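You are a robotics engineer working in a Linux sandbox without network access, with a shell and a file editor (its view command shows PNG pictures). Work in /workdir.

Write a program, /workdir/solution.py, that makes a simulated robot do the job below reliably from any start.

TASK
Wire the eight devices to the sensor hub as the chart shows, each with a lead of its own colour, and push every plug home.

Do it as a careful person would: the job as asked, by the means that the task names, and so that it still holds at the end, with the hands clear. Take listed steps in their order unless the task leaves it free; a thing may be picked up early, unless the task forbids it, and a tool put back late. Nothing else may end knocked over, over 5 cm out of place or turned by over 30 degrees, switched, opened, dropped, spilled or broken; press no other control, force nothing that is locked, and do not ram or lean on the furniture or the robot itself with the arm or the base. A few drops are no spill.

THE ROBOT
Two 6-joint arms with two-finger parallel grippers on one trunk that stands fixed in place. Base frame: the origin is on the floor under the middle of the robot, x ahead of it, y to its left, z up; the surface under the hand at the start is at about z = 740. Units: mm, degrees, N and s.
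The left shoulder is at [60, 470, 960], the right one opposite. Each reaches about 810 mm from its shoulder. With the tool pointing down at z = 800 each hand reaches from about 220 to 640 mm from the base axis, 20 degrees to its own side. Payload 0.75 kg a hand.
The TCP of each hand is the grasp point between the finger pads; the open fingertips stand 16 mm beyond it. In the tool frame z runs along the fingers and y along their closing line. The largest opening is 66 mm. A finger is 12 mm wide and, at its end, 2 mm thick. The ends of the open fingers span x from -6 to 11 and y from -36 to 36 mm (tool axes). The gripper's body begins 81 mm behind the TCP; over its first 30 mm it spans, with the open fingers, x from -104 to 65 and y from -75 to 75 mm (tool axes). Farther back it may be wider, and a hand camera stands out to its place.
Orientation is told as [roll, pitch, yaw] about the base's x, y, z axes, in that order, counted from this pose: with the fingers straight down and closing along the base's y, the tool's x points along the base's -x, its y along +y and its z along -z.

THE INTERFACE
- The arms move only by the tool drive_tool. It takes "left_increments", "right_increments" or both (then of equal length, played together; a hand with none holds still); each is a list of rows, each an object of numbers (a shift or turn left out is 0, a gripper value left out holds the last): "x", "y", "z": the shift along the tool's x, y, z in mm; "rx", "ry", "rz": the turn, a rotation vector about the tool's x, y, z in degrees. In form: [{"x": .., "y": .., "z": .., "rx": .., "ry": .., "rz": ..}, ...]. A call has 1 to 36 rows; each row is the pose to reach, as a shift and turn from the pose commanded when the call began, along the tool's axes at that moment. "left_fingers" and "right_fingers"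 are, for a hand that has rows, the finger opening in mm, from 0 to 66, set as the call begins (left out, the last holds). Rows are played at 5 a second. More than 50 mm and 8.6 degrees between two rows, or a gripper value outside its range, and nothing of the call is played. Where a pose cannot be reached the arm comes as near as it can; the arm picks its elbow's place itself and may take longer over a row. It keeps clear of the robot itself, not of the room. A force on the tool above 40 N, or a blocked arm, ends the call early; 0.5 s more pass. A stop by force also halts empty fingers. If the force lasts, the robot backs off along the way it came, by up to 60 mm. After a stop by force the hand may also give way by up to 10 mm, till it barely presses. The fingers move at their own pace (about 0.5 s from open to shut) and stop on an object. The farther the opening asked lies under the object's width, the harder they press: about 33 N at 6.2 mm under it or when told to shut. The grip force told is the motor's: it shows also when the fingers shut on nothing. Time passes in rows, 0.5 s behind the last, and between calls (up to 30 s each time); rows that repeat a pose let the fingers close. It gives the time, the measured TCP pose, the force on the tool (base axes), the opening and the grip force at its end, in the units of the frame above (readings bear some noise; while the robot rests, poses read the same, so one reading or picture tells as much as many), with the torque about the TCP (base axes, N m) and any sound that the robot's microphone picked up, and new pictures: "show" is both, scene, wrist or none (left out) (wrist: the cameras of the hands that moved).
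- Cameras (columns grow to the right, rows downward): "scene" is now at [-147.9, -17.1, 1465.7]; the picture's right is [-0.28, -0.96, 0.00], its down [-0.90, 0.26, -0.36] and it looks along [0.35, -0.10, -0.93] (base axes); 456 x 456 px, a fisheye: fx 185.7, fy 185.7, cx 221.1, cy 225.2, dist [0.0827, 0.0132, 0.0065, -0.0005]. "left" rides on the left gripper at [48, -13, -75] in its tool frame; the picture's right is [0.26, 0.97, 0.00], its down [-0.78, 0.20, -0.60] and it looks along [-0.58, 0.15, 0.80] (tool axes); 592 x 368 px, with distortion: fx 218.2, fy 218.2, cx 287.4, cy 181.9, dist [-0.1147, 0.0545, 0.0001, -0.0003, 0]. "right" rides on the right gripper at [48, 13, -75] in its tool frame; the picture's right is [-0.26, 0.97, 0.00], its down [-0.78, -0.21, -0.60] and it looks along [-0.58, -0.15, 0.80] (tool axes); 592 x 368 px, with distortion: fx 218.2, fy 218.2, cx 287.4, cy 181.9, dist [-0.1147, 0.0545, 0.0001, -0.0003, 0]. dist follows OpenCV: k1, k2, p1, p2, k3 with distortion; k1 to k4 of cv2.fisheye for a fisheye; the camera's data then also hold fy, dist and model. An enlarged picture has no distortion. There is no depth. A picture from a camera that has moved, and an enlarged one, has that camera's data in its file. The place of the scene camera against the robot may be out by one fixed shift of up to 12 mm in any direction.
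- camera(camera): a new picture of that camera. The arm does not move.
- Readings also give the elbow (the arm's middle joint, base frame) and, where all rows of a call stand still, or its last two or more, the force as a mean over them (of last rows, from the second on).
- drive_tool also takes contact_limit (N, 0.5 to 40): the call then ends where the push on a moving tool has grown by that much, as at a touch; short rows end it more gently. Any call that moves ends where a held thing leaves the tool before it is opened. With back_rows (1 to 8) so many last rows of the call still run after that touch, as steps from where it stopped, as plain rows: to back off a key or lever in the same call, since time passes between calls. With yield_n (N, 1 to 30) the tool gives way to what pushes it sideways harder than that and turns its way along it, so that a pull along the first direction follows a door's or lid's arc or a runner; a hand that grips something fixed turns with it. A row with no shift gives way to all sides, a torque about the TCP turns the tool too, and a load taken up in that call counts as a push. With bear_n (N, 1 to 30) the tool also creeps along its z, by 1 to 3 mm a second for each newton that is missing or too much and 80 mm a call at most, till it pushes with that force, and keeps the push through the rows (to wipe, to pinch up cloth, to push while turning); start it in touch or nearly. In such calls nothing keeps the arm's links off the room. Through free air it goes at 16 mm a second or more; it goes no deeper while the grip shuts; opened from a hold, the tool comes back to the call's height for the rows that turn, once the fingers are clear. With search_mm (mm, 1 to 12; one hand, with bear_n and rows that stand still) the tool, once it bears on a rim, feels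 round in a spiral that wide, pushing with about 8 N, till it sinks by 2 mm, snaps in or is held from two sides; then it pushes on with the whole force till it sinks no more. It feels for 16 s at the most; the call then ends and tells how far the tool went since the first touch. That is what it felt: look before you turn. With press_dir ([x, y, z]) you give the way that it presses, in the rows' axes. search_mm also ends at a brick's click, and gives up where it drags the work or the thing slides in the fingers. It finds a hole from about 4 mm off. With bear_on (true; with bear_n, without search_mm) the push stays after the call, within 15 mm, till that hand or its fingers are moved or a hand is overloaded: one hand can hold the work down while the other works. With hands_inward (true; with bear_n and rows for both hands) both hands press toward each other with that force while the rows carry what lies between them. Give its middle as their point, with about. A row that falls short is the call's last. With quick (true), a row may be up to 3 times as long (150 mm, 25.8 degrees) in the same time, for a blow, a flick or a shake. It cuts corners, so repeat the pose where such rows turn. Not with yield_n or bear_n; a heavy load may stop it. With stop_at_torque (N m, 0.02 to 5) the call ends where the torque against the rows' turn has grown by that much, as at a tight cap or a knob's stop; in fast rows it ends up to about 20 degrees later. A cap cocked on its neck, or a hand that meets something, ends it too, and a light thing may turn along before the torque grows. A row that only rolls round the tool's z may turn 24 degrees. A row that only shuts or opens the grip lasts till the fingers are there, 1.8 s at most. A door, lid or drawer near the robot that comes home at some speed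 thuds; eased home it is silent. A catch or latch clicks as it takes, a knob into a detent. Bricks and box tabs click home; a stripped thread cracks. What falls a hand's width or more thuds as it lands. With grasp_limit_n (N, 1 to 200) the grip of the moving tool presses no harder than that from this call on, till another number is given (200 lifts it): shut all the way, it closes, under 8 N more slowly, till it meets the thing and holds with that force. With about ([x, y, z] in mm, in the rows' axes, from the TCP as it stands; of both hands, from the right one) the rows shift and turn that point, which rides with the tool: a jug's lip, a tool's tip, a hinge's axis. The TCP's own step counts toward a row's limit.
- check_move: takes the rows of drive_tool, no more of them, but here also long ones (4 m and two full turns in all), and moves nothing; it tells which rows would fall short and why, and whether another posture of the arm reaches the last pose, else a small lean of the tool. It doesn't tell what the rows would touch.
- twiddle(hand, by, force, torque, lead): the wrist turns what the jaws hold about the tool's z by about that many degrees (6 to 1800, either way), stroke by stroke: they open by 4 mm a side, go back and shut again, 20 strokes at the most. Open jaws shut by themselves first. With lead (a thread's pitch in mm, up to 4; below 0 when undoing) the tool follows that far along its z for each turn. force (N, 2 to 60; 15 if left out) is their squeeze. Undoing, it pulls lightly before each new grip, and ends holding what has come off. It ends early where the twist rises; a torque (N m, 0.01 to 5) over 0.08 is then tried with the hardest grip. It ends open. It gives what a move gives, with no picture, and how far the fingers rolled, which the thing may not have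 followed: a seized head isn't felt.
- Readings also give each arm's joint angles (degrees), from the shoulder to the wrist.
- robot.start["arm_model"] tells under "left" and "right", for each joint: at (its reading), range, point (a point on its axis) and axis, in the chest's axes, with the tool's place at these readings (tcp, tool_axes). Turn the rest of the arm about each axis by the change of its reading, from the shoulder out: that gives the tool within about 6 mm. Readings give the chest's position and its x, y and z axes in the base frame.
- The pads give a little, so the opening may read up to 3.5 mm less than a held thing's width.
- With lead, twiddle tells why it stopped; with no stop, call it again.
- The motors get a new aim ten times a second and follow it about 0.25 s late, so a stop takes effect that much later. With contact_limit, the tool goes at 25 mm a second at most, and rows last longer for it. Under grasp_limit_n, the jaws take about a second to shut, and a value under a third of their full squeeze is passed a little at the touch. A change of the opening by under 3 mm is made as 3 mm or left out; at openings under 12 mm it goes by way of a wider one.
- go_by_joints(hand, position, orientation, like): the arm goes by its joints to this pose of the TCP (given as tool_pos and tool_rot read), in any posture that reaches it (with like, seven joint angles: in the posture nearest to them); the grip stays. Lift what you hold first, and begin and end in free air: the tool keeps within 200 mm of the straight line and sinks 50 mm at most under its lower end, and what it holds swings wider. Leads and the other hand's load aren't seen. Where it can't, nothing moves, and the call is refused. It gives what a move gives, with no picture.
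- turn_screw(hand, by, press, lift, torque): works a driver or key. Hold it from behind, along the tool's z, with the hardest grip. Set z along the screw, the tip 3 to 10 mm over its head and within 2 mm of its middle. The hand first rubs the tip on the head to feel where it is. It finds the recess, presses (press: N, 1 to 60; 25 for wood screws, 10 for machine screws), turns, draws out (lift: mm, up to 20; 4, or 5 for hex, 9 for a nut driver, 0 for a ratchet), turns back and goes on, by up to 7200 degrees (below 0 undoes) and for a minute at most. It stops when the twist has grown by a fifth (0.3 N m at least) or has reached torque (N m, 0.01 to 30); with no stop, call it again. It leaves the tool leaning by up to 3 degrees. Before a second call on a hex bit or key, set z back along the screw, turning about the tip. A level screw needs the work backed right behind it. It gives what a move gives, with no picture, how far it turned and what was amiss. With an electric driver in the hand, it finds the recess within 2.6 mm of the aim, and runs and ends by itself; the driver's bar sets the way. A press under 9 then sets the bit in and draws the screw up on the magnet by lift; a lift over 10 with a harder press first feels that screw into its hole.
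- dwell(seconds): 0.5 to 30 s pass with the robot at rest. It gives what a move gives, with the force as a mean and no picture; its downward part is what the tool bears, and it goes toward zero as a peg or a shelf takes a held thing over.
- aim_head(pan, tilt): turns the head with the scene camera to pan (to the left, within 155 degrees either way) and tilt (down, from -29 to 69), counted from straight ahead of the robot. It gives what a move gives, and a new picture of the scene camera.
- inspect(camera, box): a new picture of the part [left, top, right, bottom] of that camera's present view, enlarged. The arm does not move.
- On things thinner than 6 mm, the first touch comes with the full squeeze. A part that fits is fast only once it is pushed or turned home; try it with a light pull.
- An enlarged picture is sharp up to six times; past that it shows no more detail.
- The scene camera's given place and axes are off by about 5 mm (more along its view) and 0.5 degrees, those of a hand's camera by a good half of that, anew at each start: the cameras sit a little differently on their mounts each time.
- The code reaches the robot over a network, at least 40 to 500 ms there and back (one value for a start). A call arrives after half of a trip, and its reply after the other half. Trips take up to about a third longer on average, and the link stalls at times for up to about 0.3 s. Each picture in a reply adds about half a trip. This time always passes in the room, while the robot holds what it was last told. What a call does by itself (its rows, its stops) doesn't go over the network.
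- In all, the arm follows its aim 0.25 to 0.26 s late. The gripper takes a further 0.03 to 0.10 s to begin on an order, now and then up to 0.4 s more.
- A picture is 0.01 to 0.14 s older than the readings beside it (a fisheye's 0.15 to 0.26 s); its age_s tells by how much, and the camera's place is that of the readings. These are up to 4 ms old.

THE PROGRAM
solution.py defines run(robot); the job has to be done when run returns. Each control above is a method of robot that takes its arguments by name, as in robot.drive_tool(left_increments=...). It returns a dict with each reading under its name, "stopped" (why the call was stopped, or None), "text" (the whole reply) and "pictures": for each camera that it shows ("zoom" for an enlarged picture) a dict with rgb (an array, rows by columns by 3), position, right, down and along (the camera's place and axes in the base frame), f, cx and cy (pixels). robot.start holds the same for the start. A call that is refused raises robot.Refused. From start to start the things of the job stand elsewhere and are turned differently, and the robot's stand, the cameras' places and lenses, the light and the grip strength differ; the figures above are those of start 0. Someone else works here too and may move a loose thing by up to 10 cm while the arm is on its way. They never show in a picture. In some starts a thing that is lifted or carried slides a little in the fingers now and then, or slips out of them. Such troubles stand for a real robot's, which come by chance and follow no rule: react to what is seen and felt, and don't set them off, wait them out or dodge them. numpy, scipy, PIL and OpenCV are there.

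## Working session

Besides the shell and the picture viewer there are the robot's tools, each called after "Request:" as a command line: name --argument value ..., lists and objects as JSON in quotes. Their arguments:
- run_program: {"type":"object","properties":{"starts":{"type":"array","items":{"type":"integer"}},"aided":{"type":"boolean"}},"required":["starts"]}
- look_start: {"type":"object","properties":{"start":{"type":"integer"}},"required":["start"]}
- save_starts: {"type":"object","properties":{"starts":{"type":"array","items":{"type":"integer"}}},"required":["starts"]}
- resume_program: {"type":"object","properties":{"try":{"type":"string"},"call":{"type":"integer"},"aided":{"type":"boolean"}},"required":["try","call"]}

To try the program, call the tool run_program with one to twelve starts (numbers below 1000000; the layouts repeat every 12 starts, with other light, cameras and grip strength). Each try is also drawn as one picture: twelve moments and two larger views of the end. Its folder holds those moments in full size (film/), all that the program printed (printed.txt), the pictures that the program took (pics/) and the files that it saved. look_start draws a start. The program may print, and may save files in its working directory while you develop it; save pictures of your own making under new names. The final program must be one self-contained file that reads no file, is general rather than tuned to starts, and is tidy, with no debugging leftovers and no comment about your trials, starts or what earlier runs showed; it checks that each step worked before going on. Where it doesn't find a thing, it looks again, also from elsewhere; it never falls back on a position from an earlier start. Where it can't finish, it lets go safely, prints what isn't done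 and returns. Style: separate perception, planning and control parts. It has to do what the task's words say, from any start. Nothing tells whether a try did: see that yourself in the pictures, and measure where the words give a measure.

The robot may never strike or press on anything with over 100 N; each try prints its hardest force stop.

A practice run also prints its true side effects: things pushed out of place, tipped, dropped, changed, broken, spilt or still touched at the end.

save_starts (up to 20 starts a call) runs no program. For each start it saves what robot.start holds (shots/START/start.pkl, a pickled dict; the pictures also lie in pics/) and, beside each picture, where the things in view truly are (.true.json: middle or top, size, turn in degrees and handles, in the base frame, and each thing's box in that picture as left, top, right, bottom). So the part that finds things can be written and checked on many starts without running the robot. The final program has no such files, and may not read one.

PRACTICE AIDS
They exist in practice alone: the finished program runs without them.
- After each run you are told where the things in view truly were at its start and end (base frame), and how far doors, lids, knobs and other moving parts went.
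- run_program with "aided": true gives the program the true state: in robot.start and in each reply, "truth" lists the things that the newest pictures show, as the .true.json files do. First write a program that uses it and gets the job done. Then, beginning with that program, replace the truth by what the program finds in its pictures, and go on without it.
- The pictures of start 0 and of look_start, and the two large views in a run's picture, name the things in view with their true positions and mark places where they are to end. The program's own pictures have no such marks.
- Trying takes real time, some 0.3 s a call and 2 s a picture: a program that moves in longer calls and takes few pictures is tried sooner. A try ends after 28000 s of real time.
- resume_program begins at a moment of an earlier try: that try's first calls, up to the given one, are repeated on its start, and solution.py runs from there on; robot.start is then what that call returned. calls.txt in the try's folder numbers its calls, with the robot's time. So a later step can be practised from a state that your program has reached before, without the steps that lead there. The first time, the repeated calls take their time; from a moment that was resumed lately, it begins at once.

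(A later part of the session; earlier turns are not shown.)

```bash
cd /workdir; cat src/30_plan.py src/50_job.py
```

```text
# ======================================================================================
# Planning
# ======================================================================================

OPENING = 22.0
HAND_POINTS = np.array([
    *((across * (6.5 + 0.33 * t), side * (OPENING / 2 + out * (2 + 0.3 * t)), 16 - t)
      for t in range(0, 71, 5) for across in (-1, -0.5, 0, 0.5, 1) for side in (-1, 1) for out in (0, 1)),
    *itertools.product((-35, 0, 35), np.linspace(-75, 75, 11), (-111, -96, -81)),
    *itertools.product(np.linspace(-104, 65, 25), (-21, 0, 21), (-111, -81))])


def backed(tool, distance):
    """The pose so far back along the fingers."""
    return shifted(tool, -distance * tool[:3, 2])


def lean_for(held):
    """How far the fingers lean when a held plug, given in the tool frame, is level."""
    return math.degrees(math.atan2(held.axis[2], -held.axis[0]))


def holding(held, tip, roll, pitch=0.0):
    """The tool's pose at which a held plug points into the rack with its tip at this point."""
    rotation = tool_rotation(0, lean_for(held) + pitch, roll)
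    return pose(tip - rotation @ held.at(PLUG_HALF), rotation)


@dataclass
class Grip:
    """Which arm takes a plug, at which spot of the plug's frame, and how its fingers lean and roll.

    A plug that lies under something is drawn back so far before it is lifted.
    """
    arm: object
    spot: np.ndarray
    draw: float
    lean: float
    roll: float
    socket_roll: float = 0.0
    hazard: float = 0.0
    cost: float = 0.0

    @property
    def overhang(self):
        """How far the plug's middle is from the fingers."""
        return np.linalg.norm(self.spot[:2, 3])

    def held(self):
        """Where a plug that is taken by its middle will sit in the tool frame."""
        lean = math.radians(self.lean)
        rotation = tool_rotation(0, self.lean)
        height = 16 * math.cos(lean) + 10 * math.sin(lean) + 0.24 * abs(self.roll) - PLUG_RADIUS
        return Plug(np.array([height * math.tan(lean) + 1.5, 0, -height]) @ rotation, X @ rotation)

    def on(self, plug):
        """The tool's pose for taking this plug from the table."""
        return plug.frame @ self.spot @ holding(self.held(), (PLUG_HALF, 0, PLUG_RADIUS), self.roll)

    def pull(self, plug):
        """The shift that draws this plug out."""
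        return -self.draw * (plug.frame @ self.spot)[:3, 0]


@dataclass
class Step:
    """One action on a plug.

    With a socket: 'seat' a loose plug in it, 'push' a seated one further in, or 'reseat' it.
    With a place: 'lay' the plug there, or 'drag' its lead over the table towards it.
    """
    action: str
    lead: Lead
    plug: Plug
    grip: Grip
    socket: float = None
    place: Plug = None


def strain(arm, tool, longest):
    """How awkward a pose is: a stretched arm is imprecise and a straight wrist is singular."""
    reach, bend, side, twist = arm.calibration.posture(tool)
    if reach > longest or bend < 7 or bend > 105 or (side < -1 and bend < 20) or abs(twist) > 160:
        return np.inf
    return (max(reach - longest + 50, 0) / 22) ** 2 + (max(17 - bend, 0) / 4) ** 2 + (max(-side, 0) / 3) ** 2


def hits_rack(tool, margin):
    """Whether the hand comes this near to the rack's face or to what stands on top of the devices."""
    x, y, z = apply(tool, HAND_POINTS).T
    at_device = np.abs(y[:, None] - DEVICE_Y).min(1) < 18 + margin
    return ((x > -margin) & (z < 100 + margin) | at_device & (x > 12 - margin) & (z < 155 + margin)).any()


def hazard(tool, clutter):
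    """How likely open fingers at this pose are to catch a cable or to hit a plug or the rack."""
    if any(hits_rack(backed(tool, distance), 7) for distance in (0, 55, 110)):
        return np.inf
    hand = apply(tool, HAND_POINTS)
    along = np.linspace(-PLUG_HALF, PLUG_HALF - 1, 19)
    gap = min([(np.linalg.norm(hand[:, None] - plug.at(along), axis=2) - plug_radius(along)).min()
               for plug in clutter.seated if np.linalg.norm(plug.centre - tool[:3, 3]) < 90], default=2)
    points, weights = clutter.around(tool[:3, 3], 50)
    x, y, z = apply(inverse(tool), points).T
    outside = np.maximum(np.abs(x) - 7 - 0.25 * (16 - z), np.abs(y) - OPENING / 2 - 3)
    caught = np.sort(np.clip(1 - outside / 5, 0, 1) * weights)[-4:].sum() / 4
    return np.inf if gap < -1 else 8 * caught + 3 * max(2 - gap, 0)


def assign_links(leads, links):
    """Gives each link the lead of its colour that lies in the same order from left to right."""
    for colour in {link.colour for link in links}:
        mine = sorted((lead for lead in leads if lead.colour == colour), key=lambda lead: sum(p.centre[1] for p in lead.plugs))
        for lead, link in zip(mine, sorted((link for link in links if link.colour == colour), key=lambda link: link.device)):
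            lead.link = link


def looped(lead):
    """Whether the cable would form a loop if its two loose plugs were drawn apart as they lie."""
    if len(lead.loose()) < 2 or lead.cable is None:
        return False
    right, left = sorted(lead.plugs, key=lambda plug: plug.centre[1])
    headings = np.r_[180, heading_of(-right.axis), heading_of(np.diff(lead.course(right), axis=0)), left.heading, 0]
    return wrap(np.diff(headings)).sum() > 0


def open_ends(lead):
    """(plug, socket) for each end of a lead that is still to be seated, such that the cable gets no loop."""
    taken = [plug.socket for plug in lead.seated()]
    sockets = sorted(y for y in (lead.link.device, lead.link.port) if y not in taken)
    return list(zip(sorted(lead.loose(), key=lambda plug: plug.centre[1], reverse=bool(looped(lead))), sockets))


def on_cable(course, k):
    """A point of a cable's course as a pose on the table, heading for the plug."""
    return pose((*course[k, :2], 0), turn(heading_of(course[k - 2] - course[k + 2]) * Z))


def handholds(lead, plug, clutter):
    """(spot, draw) for each place at which a plug can be taken, first its middle, last far along its cable."""
    course = lead.course(plug)
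    line = np.vstack([plug.at(np.arange(PLUG_HALF, -PLUG_HALF, -Trail.STRIDE)), course])
    covered = Trail.STRIDE * np.flatnonzero(clutter.covers(line))
    spots = [(pose(along * X), PLUG_HALF - along) for along in (0, 11, -9, -22)]
    spots += [(inverse(plug.frame) @ on_cable(course, k), 2 * PLUG_HALF + Trail.STRIDE * k)
              for k in (3, 6, 10, 15, 20, 27) if k + 2 < len(course) and not plug.propped]
    return [(spot, max(covered[covered < from_tip] + 10, default=0.0)) for spot, from_tip in spots]


def intrusion(y, links):
    """How far a place lies inside the stretch that the cables of these links will hang over, or too near to it."""
    return np.max([0 * y] + [np.minimum(y - min(link.device, link.port), max(link.device, link.port) - y) + 28
                             for link in links], 0)


def rank(lead):
    """Inner devices come first, and of two such the one that is nearer to its port."""
    return abs(lead.link.device), abs(lead.link.device - lead.link.port)


def cheapest(steps):
    return min(steps, key=lambda step: step.grip.cost, default=None)


class Planner:
    """Chooses the next step.

    A wired cable hangs over the table, where fingers that reach for a plug would catch it.
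    So the inner devices are wired first, and before that the other leads are laid out in
    lanes beside them, uncrossed and well back from the rack.
    """
    PATIENCE, MOST_FAILURES = 4, 12
    MOST_TRIES = {'lay': 6, 'drag': 3, 'push': 2, 'reseat': 2}
    LANE_WIDTH, LANE_LEEWAY = 43.0, 15.0
    BIGHT_INDEX, BIGHT_X, REARMOST_X = 35, -272.0, -292.0
    NOT_HOME, COME_LOOSE = 1.7, 3.5
    WIRING_LEANS = (16, 19, 22, 25, 28, 32, 36)

    def __init__(self, arms, leads):
        self.arms, self.leads = arms, leads
        self.setbacks, self.tries = [], Counter()

    def note(self, step):
        """Counts a step: those at a socket for that socket, the others for their lead."""
        self.tries[step.action, step.lead if step.socket is None else step.socket] += 1

    def _may(self, action, subject):
        return self.tries[action, subject] < self.MOST_TRIES[action]

    def queue(self):
        """The unfinished leads in the order in which they are to be wired."""
        return sorted((lead for lead in self.leads if lead.loose() and lead.failures < self.MOST_FAILURES),
                      key=lambda lead: (lead.failures // self.PATIENCE, len(lead.loose()), rank(lead)))

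    def standing_out(self, table, limit):
        """(lead, plug, distance) for each seated plug that stands out of its socket by more than the limit."""
        seated = [(lead, plug) for lead in self.leads for plug in lead.seated()]
        distances = table.protrusions([plug.socket for _, plug in seated])
        return [(*entry, distance) for entry, distance in zip(seated, distances) if distance > limit]

    def mending(self, table):
        """A step for a plug that is not home, or None. One that still holds is left till all are wired."""
        for lead, plug, distance in self.standing_out(table, self.COME_LOOSE if self.queue() else self.NOT_HOME):
            stuck = distance > self.COME_LOOSE and self.tries['push', plug.socket] > self.tries['reseat', plug.socket]
            action = 'reseat' if stuck else 'push'
            if self._may(action, plug.socket):
                grips = [Grip(arm, np.eye(4), 0.0, lean, 0.0) for arm in self.arms for lean in self.WIRING_LEANS]
                return cheapest(self._seatings(action, lead, plug, plug.socket, grips))
        return None

    def next_step(self, table):
        """What to do next for the first lead of the queue, or None if none of its plugs can be taken."""
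        queue = self.queue()
        lead = queue[0]
        for step in () if lead.seated() else self._layings_out(table, queue):
            if step and step.grip.hazard < 4:
                return step
        for plug, socket in sorted(open_ends(lead), key=lambda end: -abs(end[0].centre[1] - end[1])):
            step = plug.score and self._advance(lead, plug, socket, Clutter(table, self.leads, plug))
            if step:
                return step
        return None

    def _lanes(self, side):
        """For each lead on one side, from the inside out, the two lanes in which its plugs wait."""
        ranked, outer = sorted(self.leads, key=rank), -np.inf
        for k, lead in enumerate(ranked):
            if side * lead.link.device > 0:
                edge = max([outer] + [side * y for other in ranked[:k] for y in (other.link.device, other.link.port)])
                inner = max(edge + self.LANE_WIDTH, (side * (lead.link.device + lead.link.port) - self.LANE_WIDTH) / 2)
                outer = inner + self.LANE_WIDTH
                yield lead, sorted((side * inner, side * outer))

    def _layings_out(self, table, queue):
        """Steps, or None in their place, that get the waiting leads ready; the most urgent first.

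        Leads move outwards beginning with the outermost, then inwards beginning with the innermost.
        """
        for side in (1, -1):
            waiting = [(lead, lanes) for lead, lanes in self._lanes(side) if not lead.seated() and lead.failures < self.PATIENCE]
            for way, leads in ((side, waiting[::-1]), (-side, waiting)):
                for lead, lanes in leads:
                    yield from self._laying_out(table, lead, lanes, way, [other.link for other in queue[:queue.index(lead)]])

    def _laying_out(self, table, lead, lanes, way, links):
        """Steps that move a lead one way into its lanes, if it touches another or is in the way of these links."""
        outwards = way * lead.link.device > 0
        tangled = any(lead.touches(other) for other in self.leads if other is not lead and not other.seated())
        in_way = outwards and (any(way * link.device > 0 for link in links)
                               or any(intrusion(plug.centre[1], links) for plug in lead.plugs))
        if looped(lead) and self._may('lay', lead):
            yield self._uncrossing(lead, table)
        if lead.cable is not None and self._may('drag', lead):
            spine = (lead.cable + lead.cable[::-1])[self.BIGHT_INDEX:len(lead.cable) // 2] / 2
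            back, astray = max(spine[0, 0] - self.BIGHT_X, 0), way * (np.mean(lanes) - spine[:, 1])
            if (astray.max() > (self.LANE_LEEWAY if tangled else 50 if in_way else np.inf)
                    or back > (20 + 15 * self.tries['drag', lead] if in_way else 60)):
                yield self._dragging(lead, table, back, way * max(astray[0], 0) * (tangled or in_way))
        for (plug, _), lane in sorted(zip(open_ends(lead), lanes), key=lambda entry: -way * entry[1]):
            leeway = self.LANE_LEEWAY if in_way else 25 if tangled and not outwards else np.inf
            if plug.score and way * (lane - plug.centre[1]) > leeway and self._may('lay', lead):
                step = self._laying(lead, plug, lane, Clutter(table, self.leads, plug),
                                    lambda y: np.minimum(intrusion(y, links), 30) / 5)
                yield step and way * (step.place.centre[1] - plug.centre[1]) > 9 and step

    def _uncrossing(self, lead, table):
        """Lifts the plug of the upper strand over the other one; the lower would twist the two together."""
        plug = table.upper_plug(lead)
        if plug is None:
            return None
        other, = (other.centre[1] for other in lead.plugs if other is not plug)
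        way = np.sign(other - plug.centre[1])
        return self._laying(lead, plug, other + way * self.LANE_WIDTH, Clutter(table, self.leads, plug),
                            lambda y: np.where(way * (y - other) < 18, np.inf, 0.0))

    def _dragging(self, lead, table, back, sideways):
        """Drags a lead by its bight so far back from the rack and so far to the left, best by the leading strand."""
        steps = []
        for plug in lead.plugs:
            course, clutter = lead.course(plug), Clutter(table, self.leads, plug)
            for k in (k for k in range(20, 41, 2) if course[k, 0] > self.REARMOST_X):
                spot = inverse(plug.frame) @ on_cable(course, k)
                goal = pose((max(course[k, 0] - back, self.REARMOST_X), course[k, 1] + sideways, 0)) @ inverse(spot)
                place = Plug(PLUG_RADIUS * Z, X).moved(goal)
                cost = abs(k - 36) / 4 + 1.5 * (sideways * (course[k, 1] - course[-1 - k, 1]) < 0)
                steps += [Step('drag', lead, plug, replace(grip, cost=grip.cost + cost + strain(grip.arm, grip.on(place), 586)), place=place)
                          for grip in self._grips(plug, spot, 0.0, (0, 10), clutter)]
        return cheapest(step for step in steps if np.isfinite(step.grip.cost))

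    def _advance(self, lead, plug, socket, clutter):
        """Seats the plug, unless it is safer to fetch it out into the open first."""
        grips = self._grips(plug, *handholds(lead, plug, clutter)[0], self.WIRING_LEANS, clutter)
        seating, allowed = cheapest(self._seatings('seat', lead, plug, socket, grips)), 2.0 + 0.3 * self.tries['lay', lead]
        if seating and seating.grip.hazard < allowed:
            return seating
        laying = self._laying(lead, plug, lead.link.device, clutter, np.zeros_like)
        return seating if seating and (not laying or seating.grip.hazard < laying.grip.hazard + allowed) else laying

    def _grips(self, plug, spot, draw, leans, clutter):
        """The ways in which a plug can be taken at a spot."""
        for arm, lean, roll in itertools.product(self.arms, leans, (0, -8, 8)):
            grip = Grip(arm, spot, draw, lean, roll)
            tool = grip.on(plug)
            drawn = [shifted(tool, share * grip.pull(plug) + 6 * Z) for share in (0.5, 1) if draw]
            grip.cost = max(strain(arm, at, 586) for at in [tool] + drawn) + (roll / 6) ** 2 + draw / 40
            if np.isfinite(grip.cost):
                grip.hazard = (hazard(tool, clutter) + sum(hazard(at, clutter) for at in drawn) / 4
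                               + 2 * count_near(self.setbacks, (plug.frame @ spot)[:3, 3]))
                grip.cost += grip.hazard
            if np.isfinite(grip.cost):
                yield grip

    @staticmethod
    def _seatings(action, lead, plug, socket, grips):
        """The ways in which a plug that is held with one of these grips can be pushed into a socket."""
        for grip, roll in itertools.product(grips, (0, 8, 16, 23, 29, 35)):
            tool = holding(grip.held(), socket_point(socket) + SEAT_DEPTH * X, -grip.arm.sign * roll)
            cost = grip.cost + strain(grip.arm, tool, 570) + (roll / 25) ** 2 + ((grip.lean - 24) / 8) ** 2
            if np.isfinite(cost) and not hits_rack(tool, 2):
                chosen = replace(grip, socket_roll=-grip.arm.sign * roll, cost=cost, hazard=max(grip.hazard, cost - 8))
                yield Step(action, lead, plug, chosen, socket=socket)

    def _laying(self, lead, plug, y, clutter, unwanted):
        """The best way to take a plug, if need be by its cable, and to lay it at a free place near a lane, or None."""
        grips = [replace(grip, cost=grip.cost + math.sqrt(grip.overhang) / 3 + ((grip.lean - 12) / 16) ** 2)
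                 for spot, draw in handholds(lead, plug, clutter) for grip in self._grips(plug, spot, draw, (0, 10, 18, 26, 34), clutter)]
        places = self._places(lead, plug, y, clutter, unwanted)
        steps = [Step('lay', lead, plug, replace(grip, cost=grip.cost + cost + strain(arm, grip.on(place), 586)), place=place)
                 for arm in self.arms for grip in sorted((g for g in grips if g.arm is arm), key=lambda g: g.cost)[:4]
                 for cost, place in places if not hits_rack(grip.on(place), 7)]
        return cheapest(step for step in steps if np.isfinite(step.grip.cost))

    @staticmethod
    def _places(lead, plug, y, clutter, unwanted):
        """(cost, place) for the freest places near a lane, the best of each strip of the table.

        A cable that is pushed together springs back, so a plug is laid about as far from its bight as it was.
        """
        centres = np.moveaxis(np.mgrid[-270:-59:10, -480:481:4, PLUG_RADIUS:PLUG_RADIUS + 1], 0, -1).reshape(-1, 3)
        course = lead.course(plug)
        bight = course[45] if len(course) > 45 else plug.centre - 200 * direction(np.clip(plug.heading, -30, 30))
        axes = direction(np.clip(heading_of(centres - bight), -50, 50))
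        gaps = clutter.clearance(centres + np.multiply.outer(np.arange(-28, 21, 8), axes)).min(0)
        slack = np.linalg.norm(plug.centre - bight) - np.linalg.norm(centres - bight, axis=1)
        costs = ((np.maximum(26 - gaps, 0) / 3.5) ** 2 + np.abs(centres[:, 1] - y) / 10 + ((centres[:, 0] + 115) / 55) ** 2
                 + np.maximum(slack / 12, -slack / 30) + 3 * (np.linalg.norm(centres - plug.centre, axis=1) < 15)
                 + unwanted(centres[:, 1]))
        for anchor in lead.seated():
            span = np.linalg.norm(centres - PLUG_HALF * axes - anchor.at(-PLUG_HALF), axis=1)
            costs[span > CABLE_LENGTH - 70] = np.inf
        order = np.argsort(costs)
        best = order[np.unique(centres[order, 1] // 64, return_index=True)[1]]
        return [(costs[k], Plug(centres[k], axes[k])) for k in best]


class HoleSearch:
    """Where a hole may lie, relative to where it seems to be, after tries that missed it."""

    def __init__(self):
        self.offsets = np.moveaxis(np.mgrid[-4:4.1:0.2, -4:4.1:0.2], 0, -1)
        self.belief = (1 + ((self.offsets / (1.3, 1.8)) ** 2).sum(-1)) ** -2

    def missed(self, offset):
        self.belief *= 1 - 0.85 * np.exp(-((self.offsets - offset) ** 2).sum(-1) ** 2)

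    def best(self):
        chance = ndimage.gaussian_filter(self.belief, 3.5)
        return self.offsets[np.unravel_index(chance.argmax(), chance.shape)]


# ======================================================================================
# The job
# ======================================================================================

class Job:
    MOST_STEPS = 90

    def __init__(self, robot):
        self.head = Head(robot)
        self.arms = [Arm(robot, side) for side in ('left', 'right')]
        self.hands = {arm: Hand(arm) for arm in self.arms}
        self.links, self.leads, self.phantoms, self.table = [], [], [], None
        self.planner = Planner(self.arms, self.leads)

    def prepare(self):
        """Finds the rack, reads the chart and calibrates the hands; if that fails, from another aim of the head."""
        for aim in Head.AIMS:
            for arm in self.arms:
                arm.park()
            try:
                face, self.links = self.head.find_rack(*aim)
                for hand in self.hands.values():
                    hand.calibrate(face, self.head.base())
                return
            except Trouble as trouble:
                print(f'Looking again: {trouble}.')
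        raise Trouble('the rack or the chart cannot be made out')

    def find_leads(self):
        for places in ((), (), (300, 0, -300), (150, -150, 380, -380)):
            self.table = self.head.table()
            for y in places:
                self.look_closer(y)
            self.leads[:] = [lead for colour in self.table.plugs for lead in
                             LeadFinder(self.table, colour).discover(sum(link.colour == colour for link in self.links))]
            if len(self.leads) == len(self.links):
                return assign_links(self.leads, self.links)
        self.leads.clear()
        raise Trouble('the leads cannot be told apart')

    def look_closer(self, y):
        """Adds to the map the plugs that a hand's camera sees about this place."""
        with contextlib.suppress(Trouble):
            for colour, plugs in self.hands[self.arms[0 if y > 0 else 1]].overview(y).plugs.items():
                self.table.plugs[colour] += plugs

    def track_leads(self):
        for colour in self.table.plugs:
            leads = [lead for lead in self.leads if lead.colour == colour and lead.loose()]
            if leads:
                LeadFinder(self.table, colour, self.phantoms).update(leads)

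    def take_stock(self):
        """Checks on the map that the seated plugs are still in their sockets, and finds the loose ones anew."""
        for lead in self.leads:
            for plug in lead.seated():
                if plug.socket in self.table.empty_sockets:
                    self.unseat(lead, plug)
        self.track_leads()

    @staticmethod
    def unseat(lead, plug):
        print(f'A plug of {lead.link} has come out.')
        plug.socket, plug.centre, lead.roam = None, plug.centre - 60 * X, 150.0

    def next_step(self):
        """The next step; a lead whose plugs cannot be made out is looked for from nearer, then put off."""
        while not (step := self.planner.mending(self.table)) and self.planner.queue():
            lead = self.planner.queue()[0]
            last_seen = np.clip(lead.loose()[0].centre[1], -380, 380)
            for y in (None, last_seen, (lead.link.device + lead.link.port) / 2):
                if y is not None:
                    self.look_closer(y)
                    self.track_leads()
                if step := self.planner.next_step(self.table):
                    return step
            lead.failures += Planner.PATIENCE
            lead.roam = 150.0
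            self.table = self.head.table()
            self.take_stock()
        return step

    def carry_out(self, step, hand):
        if step.plug.socket is None:
            hand.approach(step.plug, step.grip, self.table, step.lead.colour)
            hand.take(step.plug)
        else:
            hand.take_seated(step.socket, step.grip)
        if step.action == 'push':
            hand.push()
        elif step.action == 'reseat':
            hand.draw_out()
            hand.seat(step.socket)
        elif step.action == 'seat':
            hand.lift(step.plug)
            hand.seat(step.socket)
        elif step.action == 'lay':
            hand.lift(step.plug)
            hand.lay(step.place)
            step.plug.centre, step.plug.axis = step.place.centre, step.place.axis
        else:
            hand.drag(step.place)

    def perform(self, step):
        """Carries out a step, then looks at what came of it."""
        lead, plug, hand = step.lead, step.plug, self.hands[step.grip.arm]
        self.planner.note(step)
        hand.arm.snapped, lead.roam = False, 50.0
        try:
            self.carry_out(step, hand)
        except Propped:
            lead.failures += 0.5
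            return hand.arm.park()
        except Trouble as trouble:
            print(f'Trying again: {trouble}.')
            lead.failures += 1
            self.planner.setbacks.append((plug.frame @ step.grip.spot)[:3, 3])
            if isinstance(trouble, NoPlug):
                self.phantoms.append(plug.centre)
                if plug.socket is not None:
                    self.unseat(lead, plug)
            hand.abandon(plug if step.action in ('seat', 'lay') else None)
        hand.arm.park()
        self.table = self.head.table()
        if step.action == 'seat' and (hand.arm.snapped or self.table.holds_plug(step.socket)):
            lead.plugs[lead.plugs.index(plug)] = Plug.seated(step.socket)
        self.take_stock()

    def work(self):
        self.prepare()
        self.find_leads()
        for _ in range(self.MOST_STEPS):
            step = self.next_step()
            if step is None:
                return
            self.perform(step)

    def report(self):
        unfinished = [lead for lead, _, _ in self.planner.standing_out(self.table, Planner.COME_LOOSE)] if self.leads else []
        done = [lead.link for lead in self.leads if not lead.loose() and lead not in unfinished]
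        for link in self.links:
            if link not in done:
                print(f'Not done: {link}.')
        print(f'{len(done)} of {len(DEVICE_Y)} devices are wired.')


def run(robot):
    job = Job(robot)
    try:
        job.work()
    except Trouble as trouble:
        print(f'Giving up: {trouble}.')
    job.report()
```

```bash
cd /workdir; cat src/40_control.py
```

```text
# ======================================================================================
# Control: the arms and the head
# ======================================================================================

def between(start, goal, pace, turn_pace=7.0):
    """Poses on the straight way from start to goal, ending with the goal."""
    change = difference(goal, start)
    count = max(1, math.ceil(np.linalg.norm(change[:3]) / pace), math.ceil(np.linalg.norm(change[3:]) / turn_pace))
    return [pose(start[:3, 3] + change[:3] * k / count, turn(change[3:] * k / count) @ start[:3, :3])
            for k in range(1, count + 1)]


class Joints:
    """Commands that make up for the sag, the friction and the softness of an arm's joints."""
    SAG = np.array([0, 0.7, 0.25, 0, 0, 0])
    FRICTION = np.array([0.23, 0.15, 0.07, 0, 0, 0])
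    LOADED_FRICTION = np.array([0, 0.55, 0.55, 0, 0, 0])
    STIFFNESS = np.array([1.2, 4.6, 4.5, 1.0, 2.3, 0.6])

    def __init__(self, kinematics):
        self.kinematics = kinematics
        self.trim, self.sense, self.last = np.zeros(6), np.zeros(6), None

    def slacken(self, joints):
        """Takes it that the arm rests here, with no joint pulling either way."""
        self.sense, self.last = np.zeros(6), joints + self.trim

    def follow(self, joints):
        """Notes which way each joint turns to get here."""
        motion = joints + self.trim - self.last
        turning = np.abs(motion) > 0.02
        self.sense = np.where(turning, np.sign(motion), self.sense)
        self.last = self.last + motion * turning

    def strive(self, joints, way):
        """Takes it that each joint pulls as it does when the tool moves this way."""
        self.sense = np.sign(np.linalg.solve(self.kinematics.jacobian(joints), np.r_[way, 0, 0, 0]))

    def command(self, joints, force=np.zeros(3), point=np.zeros(3)):
        """The pose to command for these joint angles and for a force on a point, in the base frame."""
        loads = self.kinematics.loads(joints)
        _, points, axes = self.kinematics.chain(joints)
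        torques = (np.cross(point - points, force) * axes).sum(1) / 1000
        friction = self.FRICTION + self.LOADED_FRICTION * np.abs(loads)
        return self.kinematics.forward(joints + self.trim - self.SAG * loads + self.sense * friction + torques / self.STIFFNESS)

    def learn(self, joints, miss):
        """Trims the first three joints by most of what the tool missed its goal by."""
        error = np.linalg.solve(self.kinematics.jacobian(joints)[:3, :3], miss)
        self.trim[:3] = np.clip(self.trim[:3] + 0.7 * np.clip(error, -0.8, 0.8), -1.5, 1.5)


class Arm:
    """One arm with its gripper and camera, moved by true poses in the rack frame."""
    LONGEST_LEAD, FULL_SQUEEZE = 84.0, 200.0

    def __init__(self, robot, side):
        start = robot.start
        self.robot, self.side, self.sign = robot, side, 1 if side == 'left' else -1
        self.kinematics = Kinematics(start['arm_model'][side], pose(start['chest position'], np.transpose(start['chest axes'])))
        self._read(start)
        self.motors = Joints(self.kinematics)
        self.motors.slacken(self.joints)
        self.aim, self.aim_known, self.snapped = self.reading, False, False
        self.wide_view = View(start['pictures'][side])
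        self.calibration = Calibration(self.kinematics, np.eye(4), inverse(self.reading) @ self.wide_view.pose)
        self.rest = pose((200, 470 * self.sign, 1000), FINGERS_DOWN)

    def _read(self, reply):
        rotation = Rotation.from_euler('xyz', reply[f'{self.side}_tool_rot'], degrees=True).as_matrix()
        self.reading = pose(reply[f'{self.side}_tool_pos'], rotation @ FINGERS_DOWN)
        told = np.array(reply[f'{self.side}_joint angles'], float)[self.kinematics.used]
        exact = self.kinematics.solve(self.reading, told)
        self.joints = told if exact is None or np.abs(exact - told).max() > 3 else exact
        self.width = reply[f'{self.side}_gripper_width']
        self.force = np.array(reply[f'{self.side}_ft_force'])

    @property
    def tool(self):
        return self.calibration.tool(self.joints)

    def _call(self, control, **arguments):
        try:
            reply = control(**arguments)
        except self.robot.Refused as refusal:
            raise Trouble(f'the {self.side} arm refused a move ({refusal})') from refusal
        self._read(reply)
        return reply

    def _drive(self, aims, fingers=None, squeeze=FULL_SQUEEZE):
        options = {} if fingers is None else {f'{self.side}_fingers': float(fingers), 'grasp_limit_n': squeeze}
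        for first in range(0, len(aims), 36):
            part = aims[first:first + 36]
            rows = [dict(zip(('x', 'y', 'z', 'rx', 'ry', 'rz'), difference(inverse(self.aim) @ aim, np.eye(4)).tolist()))
                    for aim in part]
            reply = self._call(self.robot.drive_tool, **{f'{self.side}_increments': rows}, **options)
            self.snapped |= 'snap' in reply['text']
            self.aim, options = part[-1], {}
            if reply['stopped']:
                self.aim, self.aim_known = self.reading, False
                self.motors.slacken(self.joints)
                raise Trouble(f'the {self.side} arm was stopped ({reply["stopped"]})')

    def _joints_at(self, tool, near):
        joints = self.calibration.joints(tool, near)
        if joints is None or (joints < self.kinematics.limits[:, 0]).any() or (joints > self.kinematics.limits[:, 1]).any():
            raise Trouble(f'the {self.side} arm cannot reach a pose')
        self.motors.follow(joints)
        return joints

    def move(self, *goals, pace=40.0, fingers=None, hold=1, learn=False):
        """Goes through the goals in straight lines; gives the shift by which it missed the last.

        A move that is to learn from that miss has to end gently and in free air.
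        """
        joints, tool, aims = self.joints, self.tool, [self.aim]
        for goal in goals:
            for waypoint in between(tool, goal, 30.0, 10.0):
                joints = self._joints_at(waypoint, joints)
            aims += between(aims[-1], self.motors.command(joints), pace)
            tool = goal
        self._drive(aims[1:] + aims[-1:] * hold, fingers)
        miss = tool[:3, 3] - self.tool[:3, 3]
        if learn:
            self.motors.learn(joints, miss @ self.calibration.base[:3, :3])
        return miss

    def press(self, steps, point):
        """Plays (pose, force) steps: a point of the tool frame pushes into the rack with that force.

        The shoulder's upright joint is soft, and a command too far ahead of the tool counts as
        a blocked arm. Where that threatens, a side force takes some of the load off this joint.
        """
        to_base, aims = inverse(self.calibration.base), [self.aim]
        for tool, force in steps:
            joints = self._joints_at(tool, self.joints)
            self.motors.strive(joints, to_base[:3, 0])
            for side in np.arange(0, 14, 0.5):
                aim = self.motors.command(joints, to_base[:3, :3] @ (force, -self.sign * side, 0), apply(to_base @ tool, point))
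                if np.linalg.norm(aim[:3, 3] - self.kinematics.forward(joints)[:3, 3]) < self.LONGEST_LEAD:
                    break
            aims += between(aims[-1], aim, 40.0)
        self._drive(aims[1:] + aims[-1:])

    def relax(self):
        """Stays where it is without pushing any way."""
        self.motors.slacken(self.joints)
        aims = between(self.aim, self.motors.command(self.joints), 20.0, 3.0)
        self._drive(aims + aims[-1:])

    def set_fingers(self, width, squeeze=FULL_SQUEEZE):
        self._drive([self.aim] * 3, width, squeeze)

    def park(self):
        """Goes to rest beside the table, out of the head camera's way."""
        with contextlib.suppress(Trouble):
            self._drive(between(self.aim, self.rest, 45.0, 8.0))
        if not self.aim_known or np.linalg.norm(self.reading[:3, 3] - self.rest[:3, 3]) > 40:
            self._call(self.robot.go_by_joints, hand=self.side, position=self.rest[:3, 3].tolist(), orientation=[0, 0, 0],
                       like=np.insert(self.kinematics.solve(self.rest, self.kinematics.home), 2, 0.0).tolist())
        self.aim, self.aim_known = self.rest, True
        self.motors.slacken(self.joints)

    def picture(self):
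        """The whole picture of the hand's camera, as the readings place it."""
        return View(self.robot.camera(camera=self.side)['pictures'][self.side])

    def look(self, points, margin):
        """An enlarged view of these points of the rack frame."""
        wide = copy.copy(self.wide_view)
        wide.pose = self.tool @ self.calibration.mount
        return self.calibration.place(enlarge(self.robot, self.side, wide, points, margin), self.joints)


def enlarge(robot, camera, wide, points, margin):
    """An enlarged picture of what a camera's wide view shows of the points."""
    pixels, size = wide.project(points).reshape(-1, 2), np.array(wide.rgb.shape[1::-1])
    low, high = np.clip(pixels.min(0) - margin, 0, size - 20), np.clip(pixels.max(0) + margin, 20, size)
    return View(robot.inspect(camera=camera, box=[int(v) for v in (*low, *high)])['pictures']['zoom'])


class Head:
    """The head camera, which keeps its aim once it has found the rack."""
    AIMS = ((0, 50), (0, 42), (15, 50), (-15, 50), (0, 58))

    def __init__(self, robot):
        self.robot, self.wide, self.frame = robot, None, None

    def look(self, points, margin=4):
        return enlarge(self.robot, 'scene', self.wide.moved(self.frame), points, margin).moved(self.frame)

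    def find_rack(self, pan, tilt):
        """Aims the head and fixes the rack frame; gives the Face and the links of the chart."""
        self.wide = View(self.robot.aim_head(pan=pan, tilt=tilt)['pictures']['scene'])
        rough = find_hub(enlarge(self.robot, 'scene', self.wide, [(450, 350, 740), (680, -350, 840), (680, 350, 840)], 4))
        if rough is None:
            raise Trouble('the hub is not in view')
        self.frame = inverse(rough)
        views = [self.look([(0, y + dy, z) for dy in (-165, 165) for z in (20, 110)]) for y in (290, -290, 0)]
        views = [view.moved(rough) for view in views]
        self.frame = fit_head(views, rough)
        if self.frame is None:
            raise Trouble('the sockets are not in view')
        views = [view.moved(self.frame) for view in views]
        chart = [self.look([(CHART_X, y + dy, z) for dy in (-160, 160) for z in (160, 310)]) for y in (150, -150)]
        return Face(views), read_chart(chart + views)

    def base(self):
        """The robot's base frame in the rack frame, roughly."""
        rack = inverse(self.frame)
        return inverse(pose((*rack[:2, 3], TABLE_Z), turn(turn_vector(rack[:3, :3]) * Z)))

    def table(self):
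        """A new map of the table, with the row of sockets."""
        return TableMap([self.look([(x, y + dy, z) for x, z in ((-325, 0), (0, 56)) for dy in (-175, 175)], 1)
                         for y in (345, -345, 0)])


# ======================================================================================
# Control: handling the plugs
# ======================================================================================

class Hand:
    """What one arm does with plugs."""
    CARRY_Z, RELEASE_Z = 78.0, 18.0
    LIGHT_SQUEEZE = 5.0
    SIGHTING_POSES = ((-110, 380, 120, 0, 22, 0), (-75, 240, 100, -25, 25, 0), (-55, 170, 90, 0, 25, 0),
                      (-130, 60, 90, -15, 28, 0), (-65, 10, 100, 0, 25, 33), (-100, 150, 160, 0, 25, 20),
                      (-115, 230, 90, 20, 22, 0), (-60, 340, 95, 0, 22, 0))
    ENTRY = ((0, 0), (2.5, 0), (2.5, 0), (2.5, 0), (3, 3), (4, 6), (5, 9))
    PUSHES = ((14, 0), (17.5, 0), (20, 0), (22.5, 0), (25, 0), (23, 2), (23, 4), (26, 1), (27, 0))
    FIRM_PUSHES = (6, 12, 17, 21)

    def __init__(self, arm):
        self.arm, self.held, self.grip, self.sideways = arm, None, None, []

    def calibrate(self, face, base):
        """Looks at the rack from several poses to learn where the hand truly is."""
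        arm, sign = self.arm, self.arm.sign
        arm.calibration = calibration = Calibration(arm.kinematics, base, arm.calibration.given_mount)
        for x, y, z, heading, lean, roll in self.SIGHTING_POSES:
            tool = pose((x, sign * y, z), tool_rotation(sign * heading, lean, -sign * roll))
            while calibration.posture(tool)[0] > 565:
                tool = shifted(tool, 10 * sign * Y)
            arm.move(tool, hold=2)
            view = arm.picture()
            matches = face.match(calibration.place(view, arm.joints))
            if matches:
                calibration.sights.append((view, arm.joints, *matches))
                calibration.fit()
        arm.park()
        if len(calibration.sights) < 4:
            raise Trouble(f'the {arm.side} hand does not see the rack')

    def overview(self, y):
        """A map of a part of the table from the hand's camera."""
        views = []
        for x, z, lean, near, far in ((-272, 215, 0, -325, -175), (-186, 230, 15, -185, 0)):
            self.arm.move(pose((x, y, z), tool_rotation(0, lean)), hold=2)
            views.append(self.arm.look([(x, y + dy, 0) for x in (near, far) for dy in (-150, 150)], 0))
        self.arm.park()
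        return TableMap(views)

    def holds(self):
        """Whether the fingers are shut on the plug, or on its cable if that is what they took."""
        return self.held is not None and (11.5 if self.grip.overhang < 1 else 1.0) < self.arm.width < 16.5

    def _look_at(self, plug, margin, *others):
        ends = plug.at(np.array([-31.0, 30.0]))
        return self.arm.look([*(ends + 8 * Y), *(ends - 8 * Y), *others], margin)

    def approach(self, plug, grip, table, colour):
        """Goes above a plug on the table and measures it from there. One that is fetched by its cable may be hidden."""
        tool, self.grip = grip.on(plug), grip
        self.arm.move(backed(tool, 110), backed(tool, 70), backed(tool, 58), fingers=OPENING, hold=2, learn=True)
        seen = grip.overhang < 60 and locate(self._look_at(plug, 20), table, plug, colour)
        if seen:
            was_propped = plug.propped
            plug.centre, plug.axis = seen.centre, seen.axis if grip.overhang < PLUG_HALF else plug.axis
            if plug.propped and not was_propped:
                raise Propped('a plug rests on its tip')
        elif grip.overhang < 1:
            raise NoPlug('a plug is not where it was seen')

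    def take(self, plug):
        """Takes hold of the plug that was approached.

        A cable is held so lightly that a wired one, if caught with it, slips before its plug comes out.
        """
        arm, tool = self.arm, self.grip.on(plug)
        arm.move(backed(tool, 30), backed(tool, 20), learn=True)
        self._touch_down(tool, (12, 8, 4, 0) if plug.propped else (12, 8, 4, 0, -2, -4))
        held = plug.moved(inverse(arm.tool))
        self._shut(Plug(held.centre * (1, 0, 1), unit(held.axis * (1, 0, 1))))
        if arm.width < 11.5:
            arm.set_fingers(0, self.LIGHT_SQUEEZE)

    def lift(self, plug):
        """Lifts the plug that was taken, after drawing it out from under whatever covers it."""
        tool = self.grip.on(plug)
        if self.grip.draw:
            plug.centre = plug.centre + self.grip.pull(plug)
            self.arm.move(shifted(tool, 6 * Z), shifted(self.grip.on(plug), 6 * Z), pace=8)
            tool = self.grip.on(plug)
        self.arm.move(backed(tool, 15), self._above(tool), pace=20)

    def drag(self, place):
        """Drags the cable that was taken low over the table and lets go."""
        start, goal = shifted(self.arm.tool, 12 * Z), shifted(self.grip.on(place), 12 * Z)
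        self.arm.move(start, shifted(goal, (start[0, 3] - goal[0, 3]) * X), goal, pace=15)
        self.let_go()

    def take_seated(self, socket, grip):
        """Takes hold of a plug that sits in a socket, but not all the way."""
        self.grip = grip
        tool = holding(grip.held(), socket_point(socket) + 0.7 * SEAT_DEPTH * X, grip.socket_roll)
        self.arm.move(backed(tool, 110), backed(tool, 45), backed(tool, 30), fingers=OPENING, hold=2, learn=True)
        self.arm.move(backed(tool, 20), backed(tool, 12), pace=10, learn=True)
        self.arm.move(tool, pace=10)
        self._shut(grip.held())

    def push(self):
        """Pushes the plug that was taken in its socket home and lets go."""
        for force in self.FIRM_PUSHES:
            self._push(force)
        self.let_go()

    def draw_out(self):
        """Pulls the plug that was taken in its socket straight out."""
        self.arm.move(shifted(self.arm.tool, -30 * X), pace=10)

    def _touch_down(self, tool, heights):
        """Lowers the open fingers in short steps till they touch, which must not be well above this pose."""
        arm, idle = self.arm, self.arm.force[2]
        for height in heights:
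            arm.move(backed(tool, height))
            if arm.force[2] > idle + 3.5:
                break
        if arm.tool[2, 3] > tool[2, 3] + 4.5:
            raise Trouble('the fingers landed on something')
        if arm.force[2] > idle + 8:
            arm.move(shifted(arm.tool, 0.3 * Z))

    def _shut(self, held):
        self.held = held
        self.arm.set_fingers(0)
        if not self.holds():
            raise (Trouble if self.grip.overhang > 1 or self.arm.width > 1 else NoPlug)('the fingers missed a plug')

    def _above(self, tool):
        """The pose at carrying height that lies back along the fingers from a pose at the table."""
        return backed(tool, (self.CARRY_Z + self.grip.overhang / 2 - PLUG_RADIUS) / -tool[2, 2])

    def _tip(self):
        return apply(self.arm.tool, self.held.at(PLUG_HALF))

    def _carry(self, *goals):
        """Draws the lifted plug clear of the rack and takes it through the goals; gives the miss at the last."""
        clear = shifted(self.arm.tool, min(-55 - self._tip()[0], 0) * X)
        miss = self.arm.move(clear, *goals, pace=25, hold=2, learn=True)
        if not self.holds():
            raise Trouble('a plug slipped out of the fingers')
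        return np.linalg.norm(miss)

    def _sight(self, socket):
        """Measures the held plug anew; gives the hole's offset as the hand sees it.

        A plug can slide and tip between the fingers, but sideways it sits where the others did.
        """
        tool, leeway = self.arm.tool, 0.5 if len(self.sideways) > 1 else 1.0
        self.held.centre[1], self.held.axis[1] = np.median(self.sideways or [(0, 0)], 0)
        guess = self.held.moved(tool)
        view = self._look_at(guess, 5, socket_point(socket) + 10 * Z)
        near, far = (fit_plug(view, guess, np.cross(guess.axis, tool[:3, 1]), spread)
                     for spread in ((2, leeway, 1.2, 1, 2), (6, leeway, 3, 1, 7)))
        seen = far if far.score > near.score + 0.03 else near
        if seen.score > 0.45:
            self.held = seen.moved(inverse(tool))
        if seen.score > 0.62:
            self.sideways.append((self.held.centre[1], self.held.axis[1]))
        hole = find_hole(view, socket, self.held.moved(tool))
        return np.zeros(2) if hole is None else hole

    def _holds_well(self, seated):
        """Whether the plug sits so in the fingers that the hand can get to the pose that seats it."""
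        meant = self.grip.held()
        return (self.holds() and abs((self.held.centre - meant.centre) @ meant.axis) < 7 and lean_for(self.held) < self.grip.lean + 10
                and np.isfinite(strain(self.arm, seated, 590)) and not hits_rack(seated, -3))

    def seat(self, socket):
        """Brings the held plug to the socket, finds the hole, pushes the plug home and lets go."""
        arm, search = self.arm, HoleSearch()

        def at(depth, offset=(0, 0)):
            return holding(self.held, socket_point(socket) + (depth, *offset), self.grip.socket_roll)

        if self._carry(at(-55, (0, self.CARRY_Z - SOCKET_Z)), at(-34, (0, 4)), at(-24), at(-16)) > 8:
            raise Trouble('a cable holds the hand back')
        for _ in range(5):
            hole = self._sight(socket)
            aim = hole + search.best()
            if not self._holds_well(at(SEAT_DEPTH)):
                raise Trouble('a plug has shifted in the fingers')
            for depth in (-9, -5, -2.5):
                if np.abs(arm.move(at(depth, aim), learn=True)[1:]).max() < 0.5 and depth > -9:
                    break
            arm.press([(at(depth, aim), force) for depth, force in self.ENTRY], self.held.at(PLUG_HALF))
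            entry = self._tip() - socket_point(socket)
            entered = self._push_home()
            arm.relax()
            if arm.snapped:
                return self.let_go()
            if not entered:
                search.missed(entry[1:] - hole)
            arm.move(at(-22, aim), at(-15, aim), learn=True)
        raise Trouble('a plug does not go into its socket')

    def _push_home(self):
        """Pushes ever harder, at last with some rocking, till the plug is heard to snap in.

        Tells whether it had entered the hole at all.
        """
        arm, force = self.arm, self.ENTRY[-1][1]
        for wanted, rocking in self.PUSHES:
            depth = self._tip()[0]
            if arm.snapped or depth > SEAT_DEPTH + 6:
                break
            if depth < np.interp(wanted, (14, 20), (3.0, 5.7)):
                return False
            force = min(wanted, force + 35 - np.linalg.norm(arm.force))
            self._push(force, rocking)
        return True

    def _push(self, force, rocking=0.0):
        tool = holding(self.held, self._tip() + X, self.grip.socket_roll, rocking)
        self.arm.press([(tool, force)] * 2, self.held.at(PLUG_HALF))

    def let_go(self):
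        """Opens the fingers a little and draws them away. A stop by force halts the fingers, too."""
        arm, self.held = self.arm, None
        for _ in range(5):
            with contextlib.suppress(Trouble):
                arm.relax()
            with contextlib.suppress(Trouble):
                arm.set_fingers(OPENING)
            if arm.width > OPENING - 3:
                break
        arm.move(backed(arm.tool, 20), backed(arm.tool, 70), pace=20)

    def lay(self, place):
        """Brings the held plug down and lets go, with the fingers still above whatever lies there.

        A plug that dangles is trailed backwards as it comes down.
        """
        tool, trail = self.grip.on(place), 0.3 * self.grip.overhang * place.axis
        self._carry(shifted(self._above(tool), trail), shifted(tool, 35 * Z + trail / 2), shifted(tool, self.RELEASE_Z * Z))
        self.let_go()

    def abandon(self, place):
        """Ends a step that went wrong: a plug that is still in the fingers goes back to this place, if one is given."""
        with contextlib.suppress(Trouble):
            if place and self.holds() and not self.arm.snapped:
                self.arm.relax()
                return self.lay(place)
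        with contextlib.suppress(Trouble):
            self.let_go()
```

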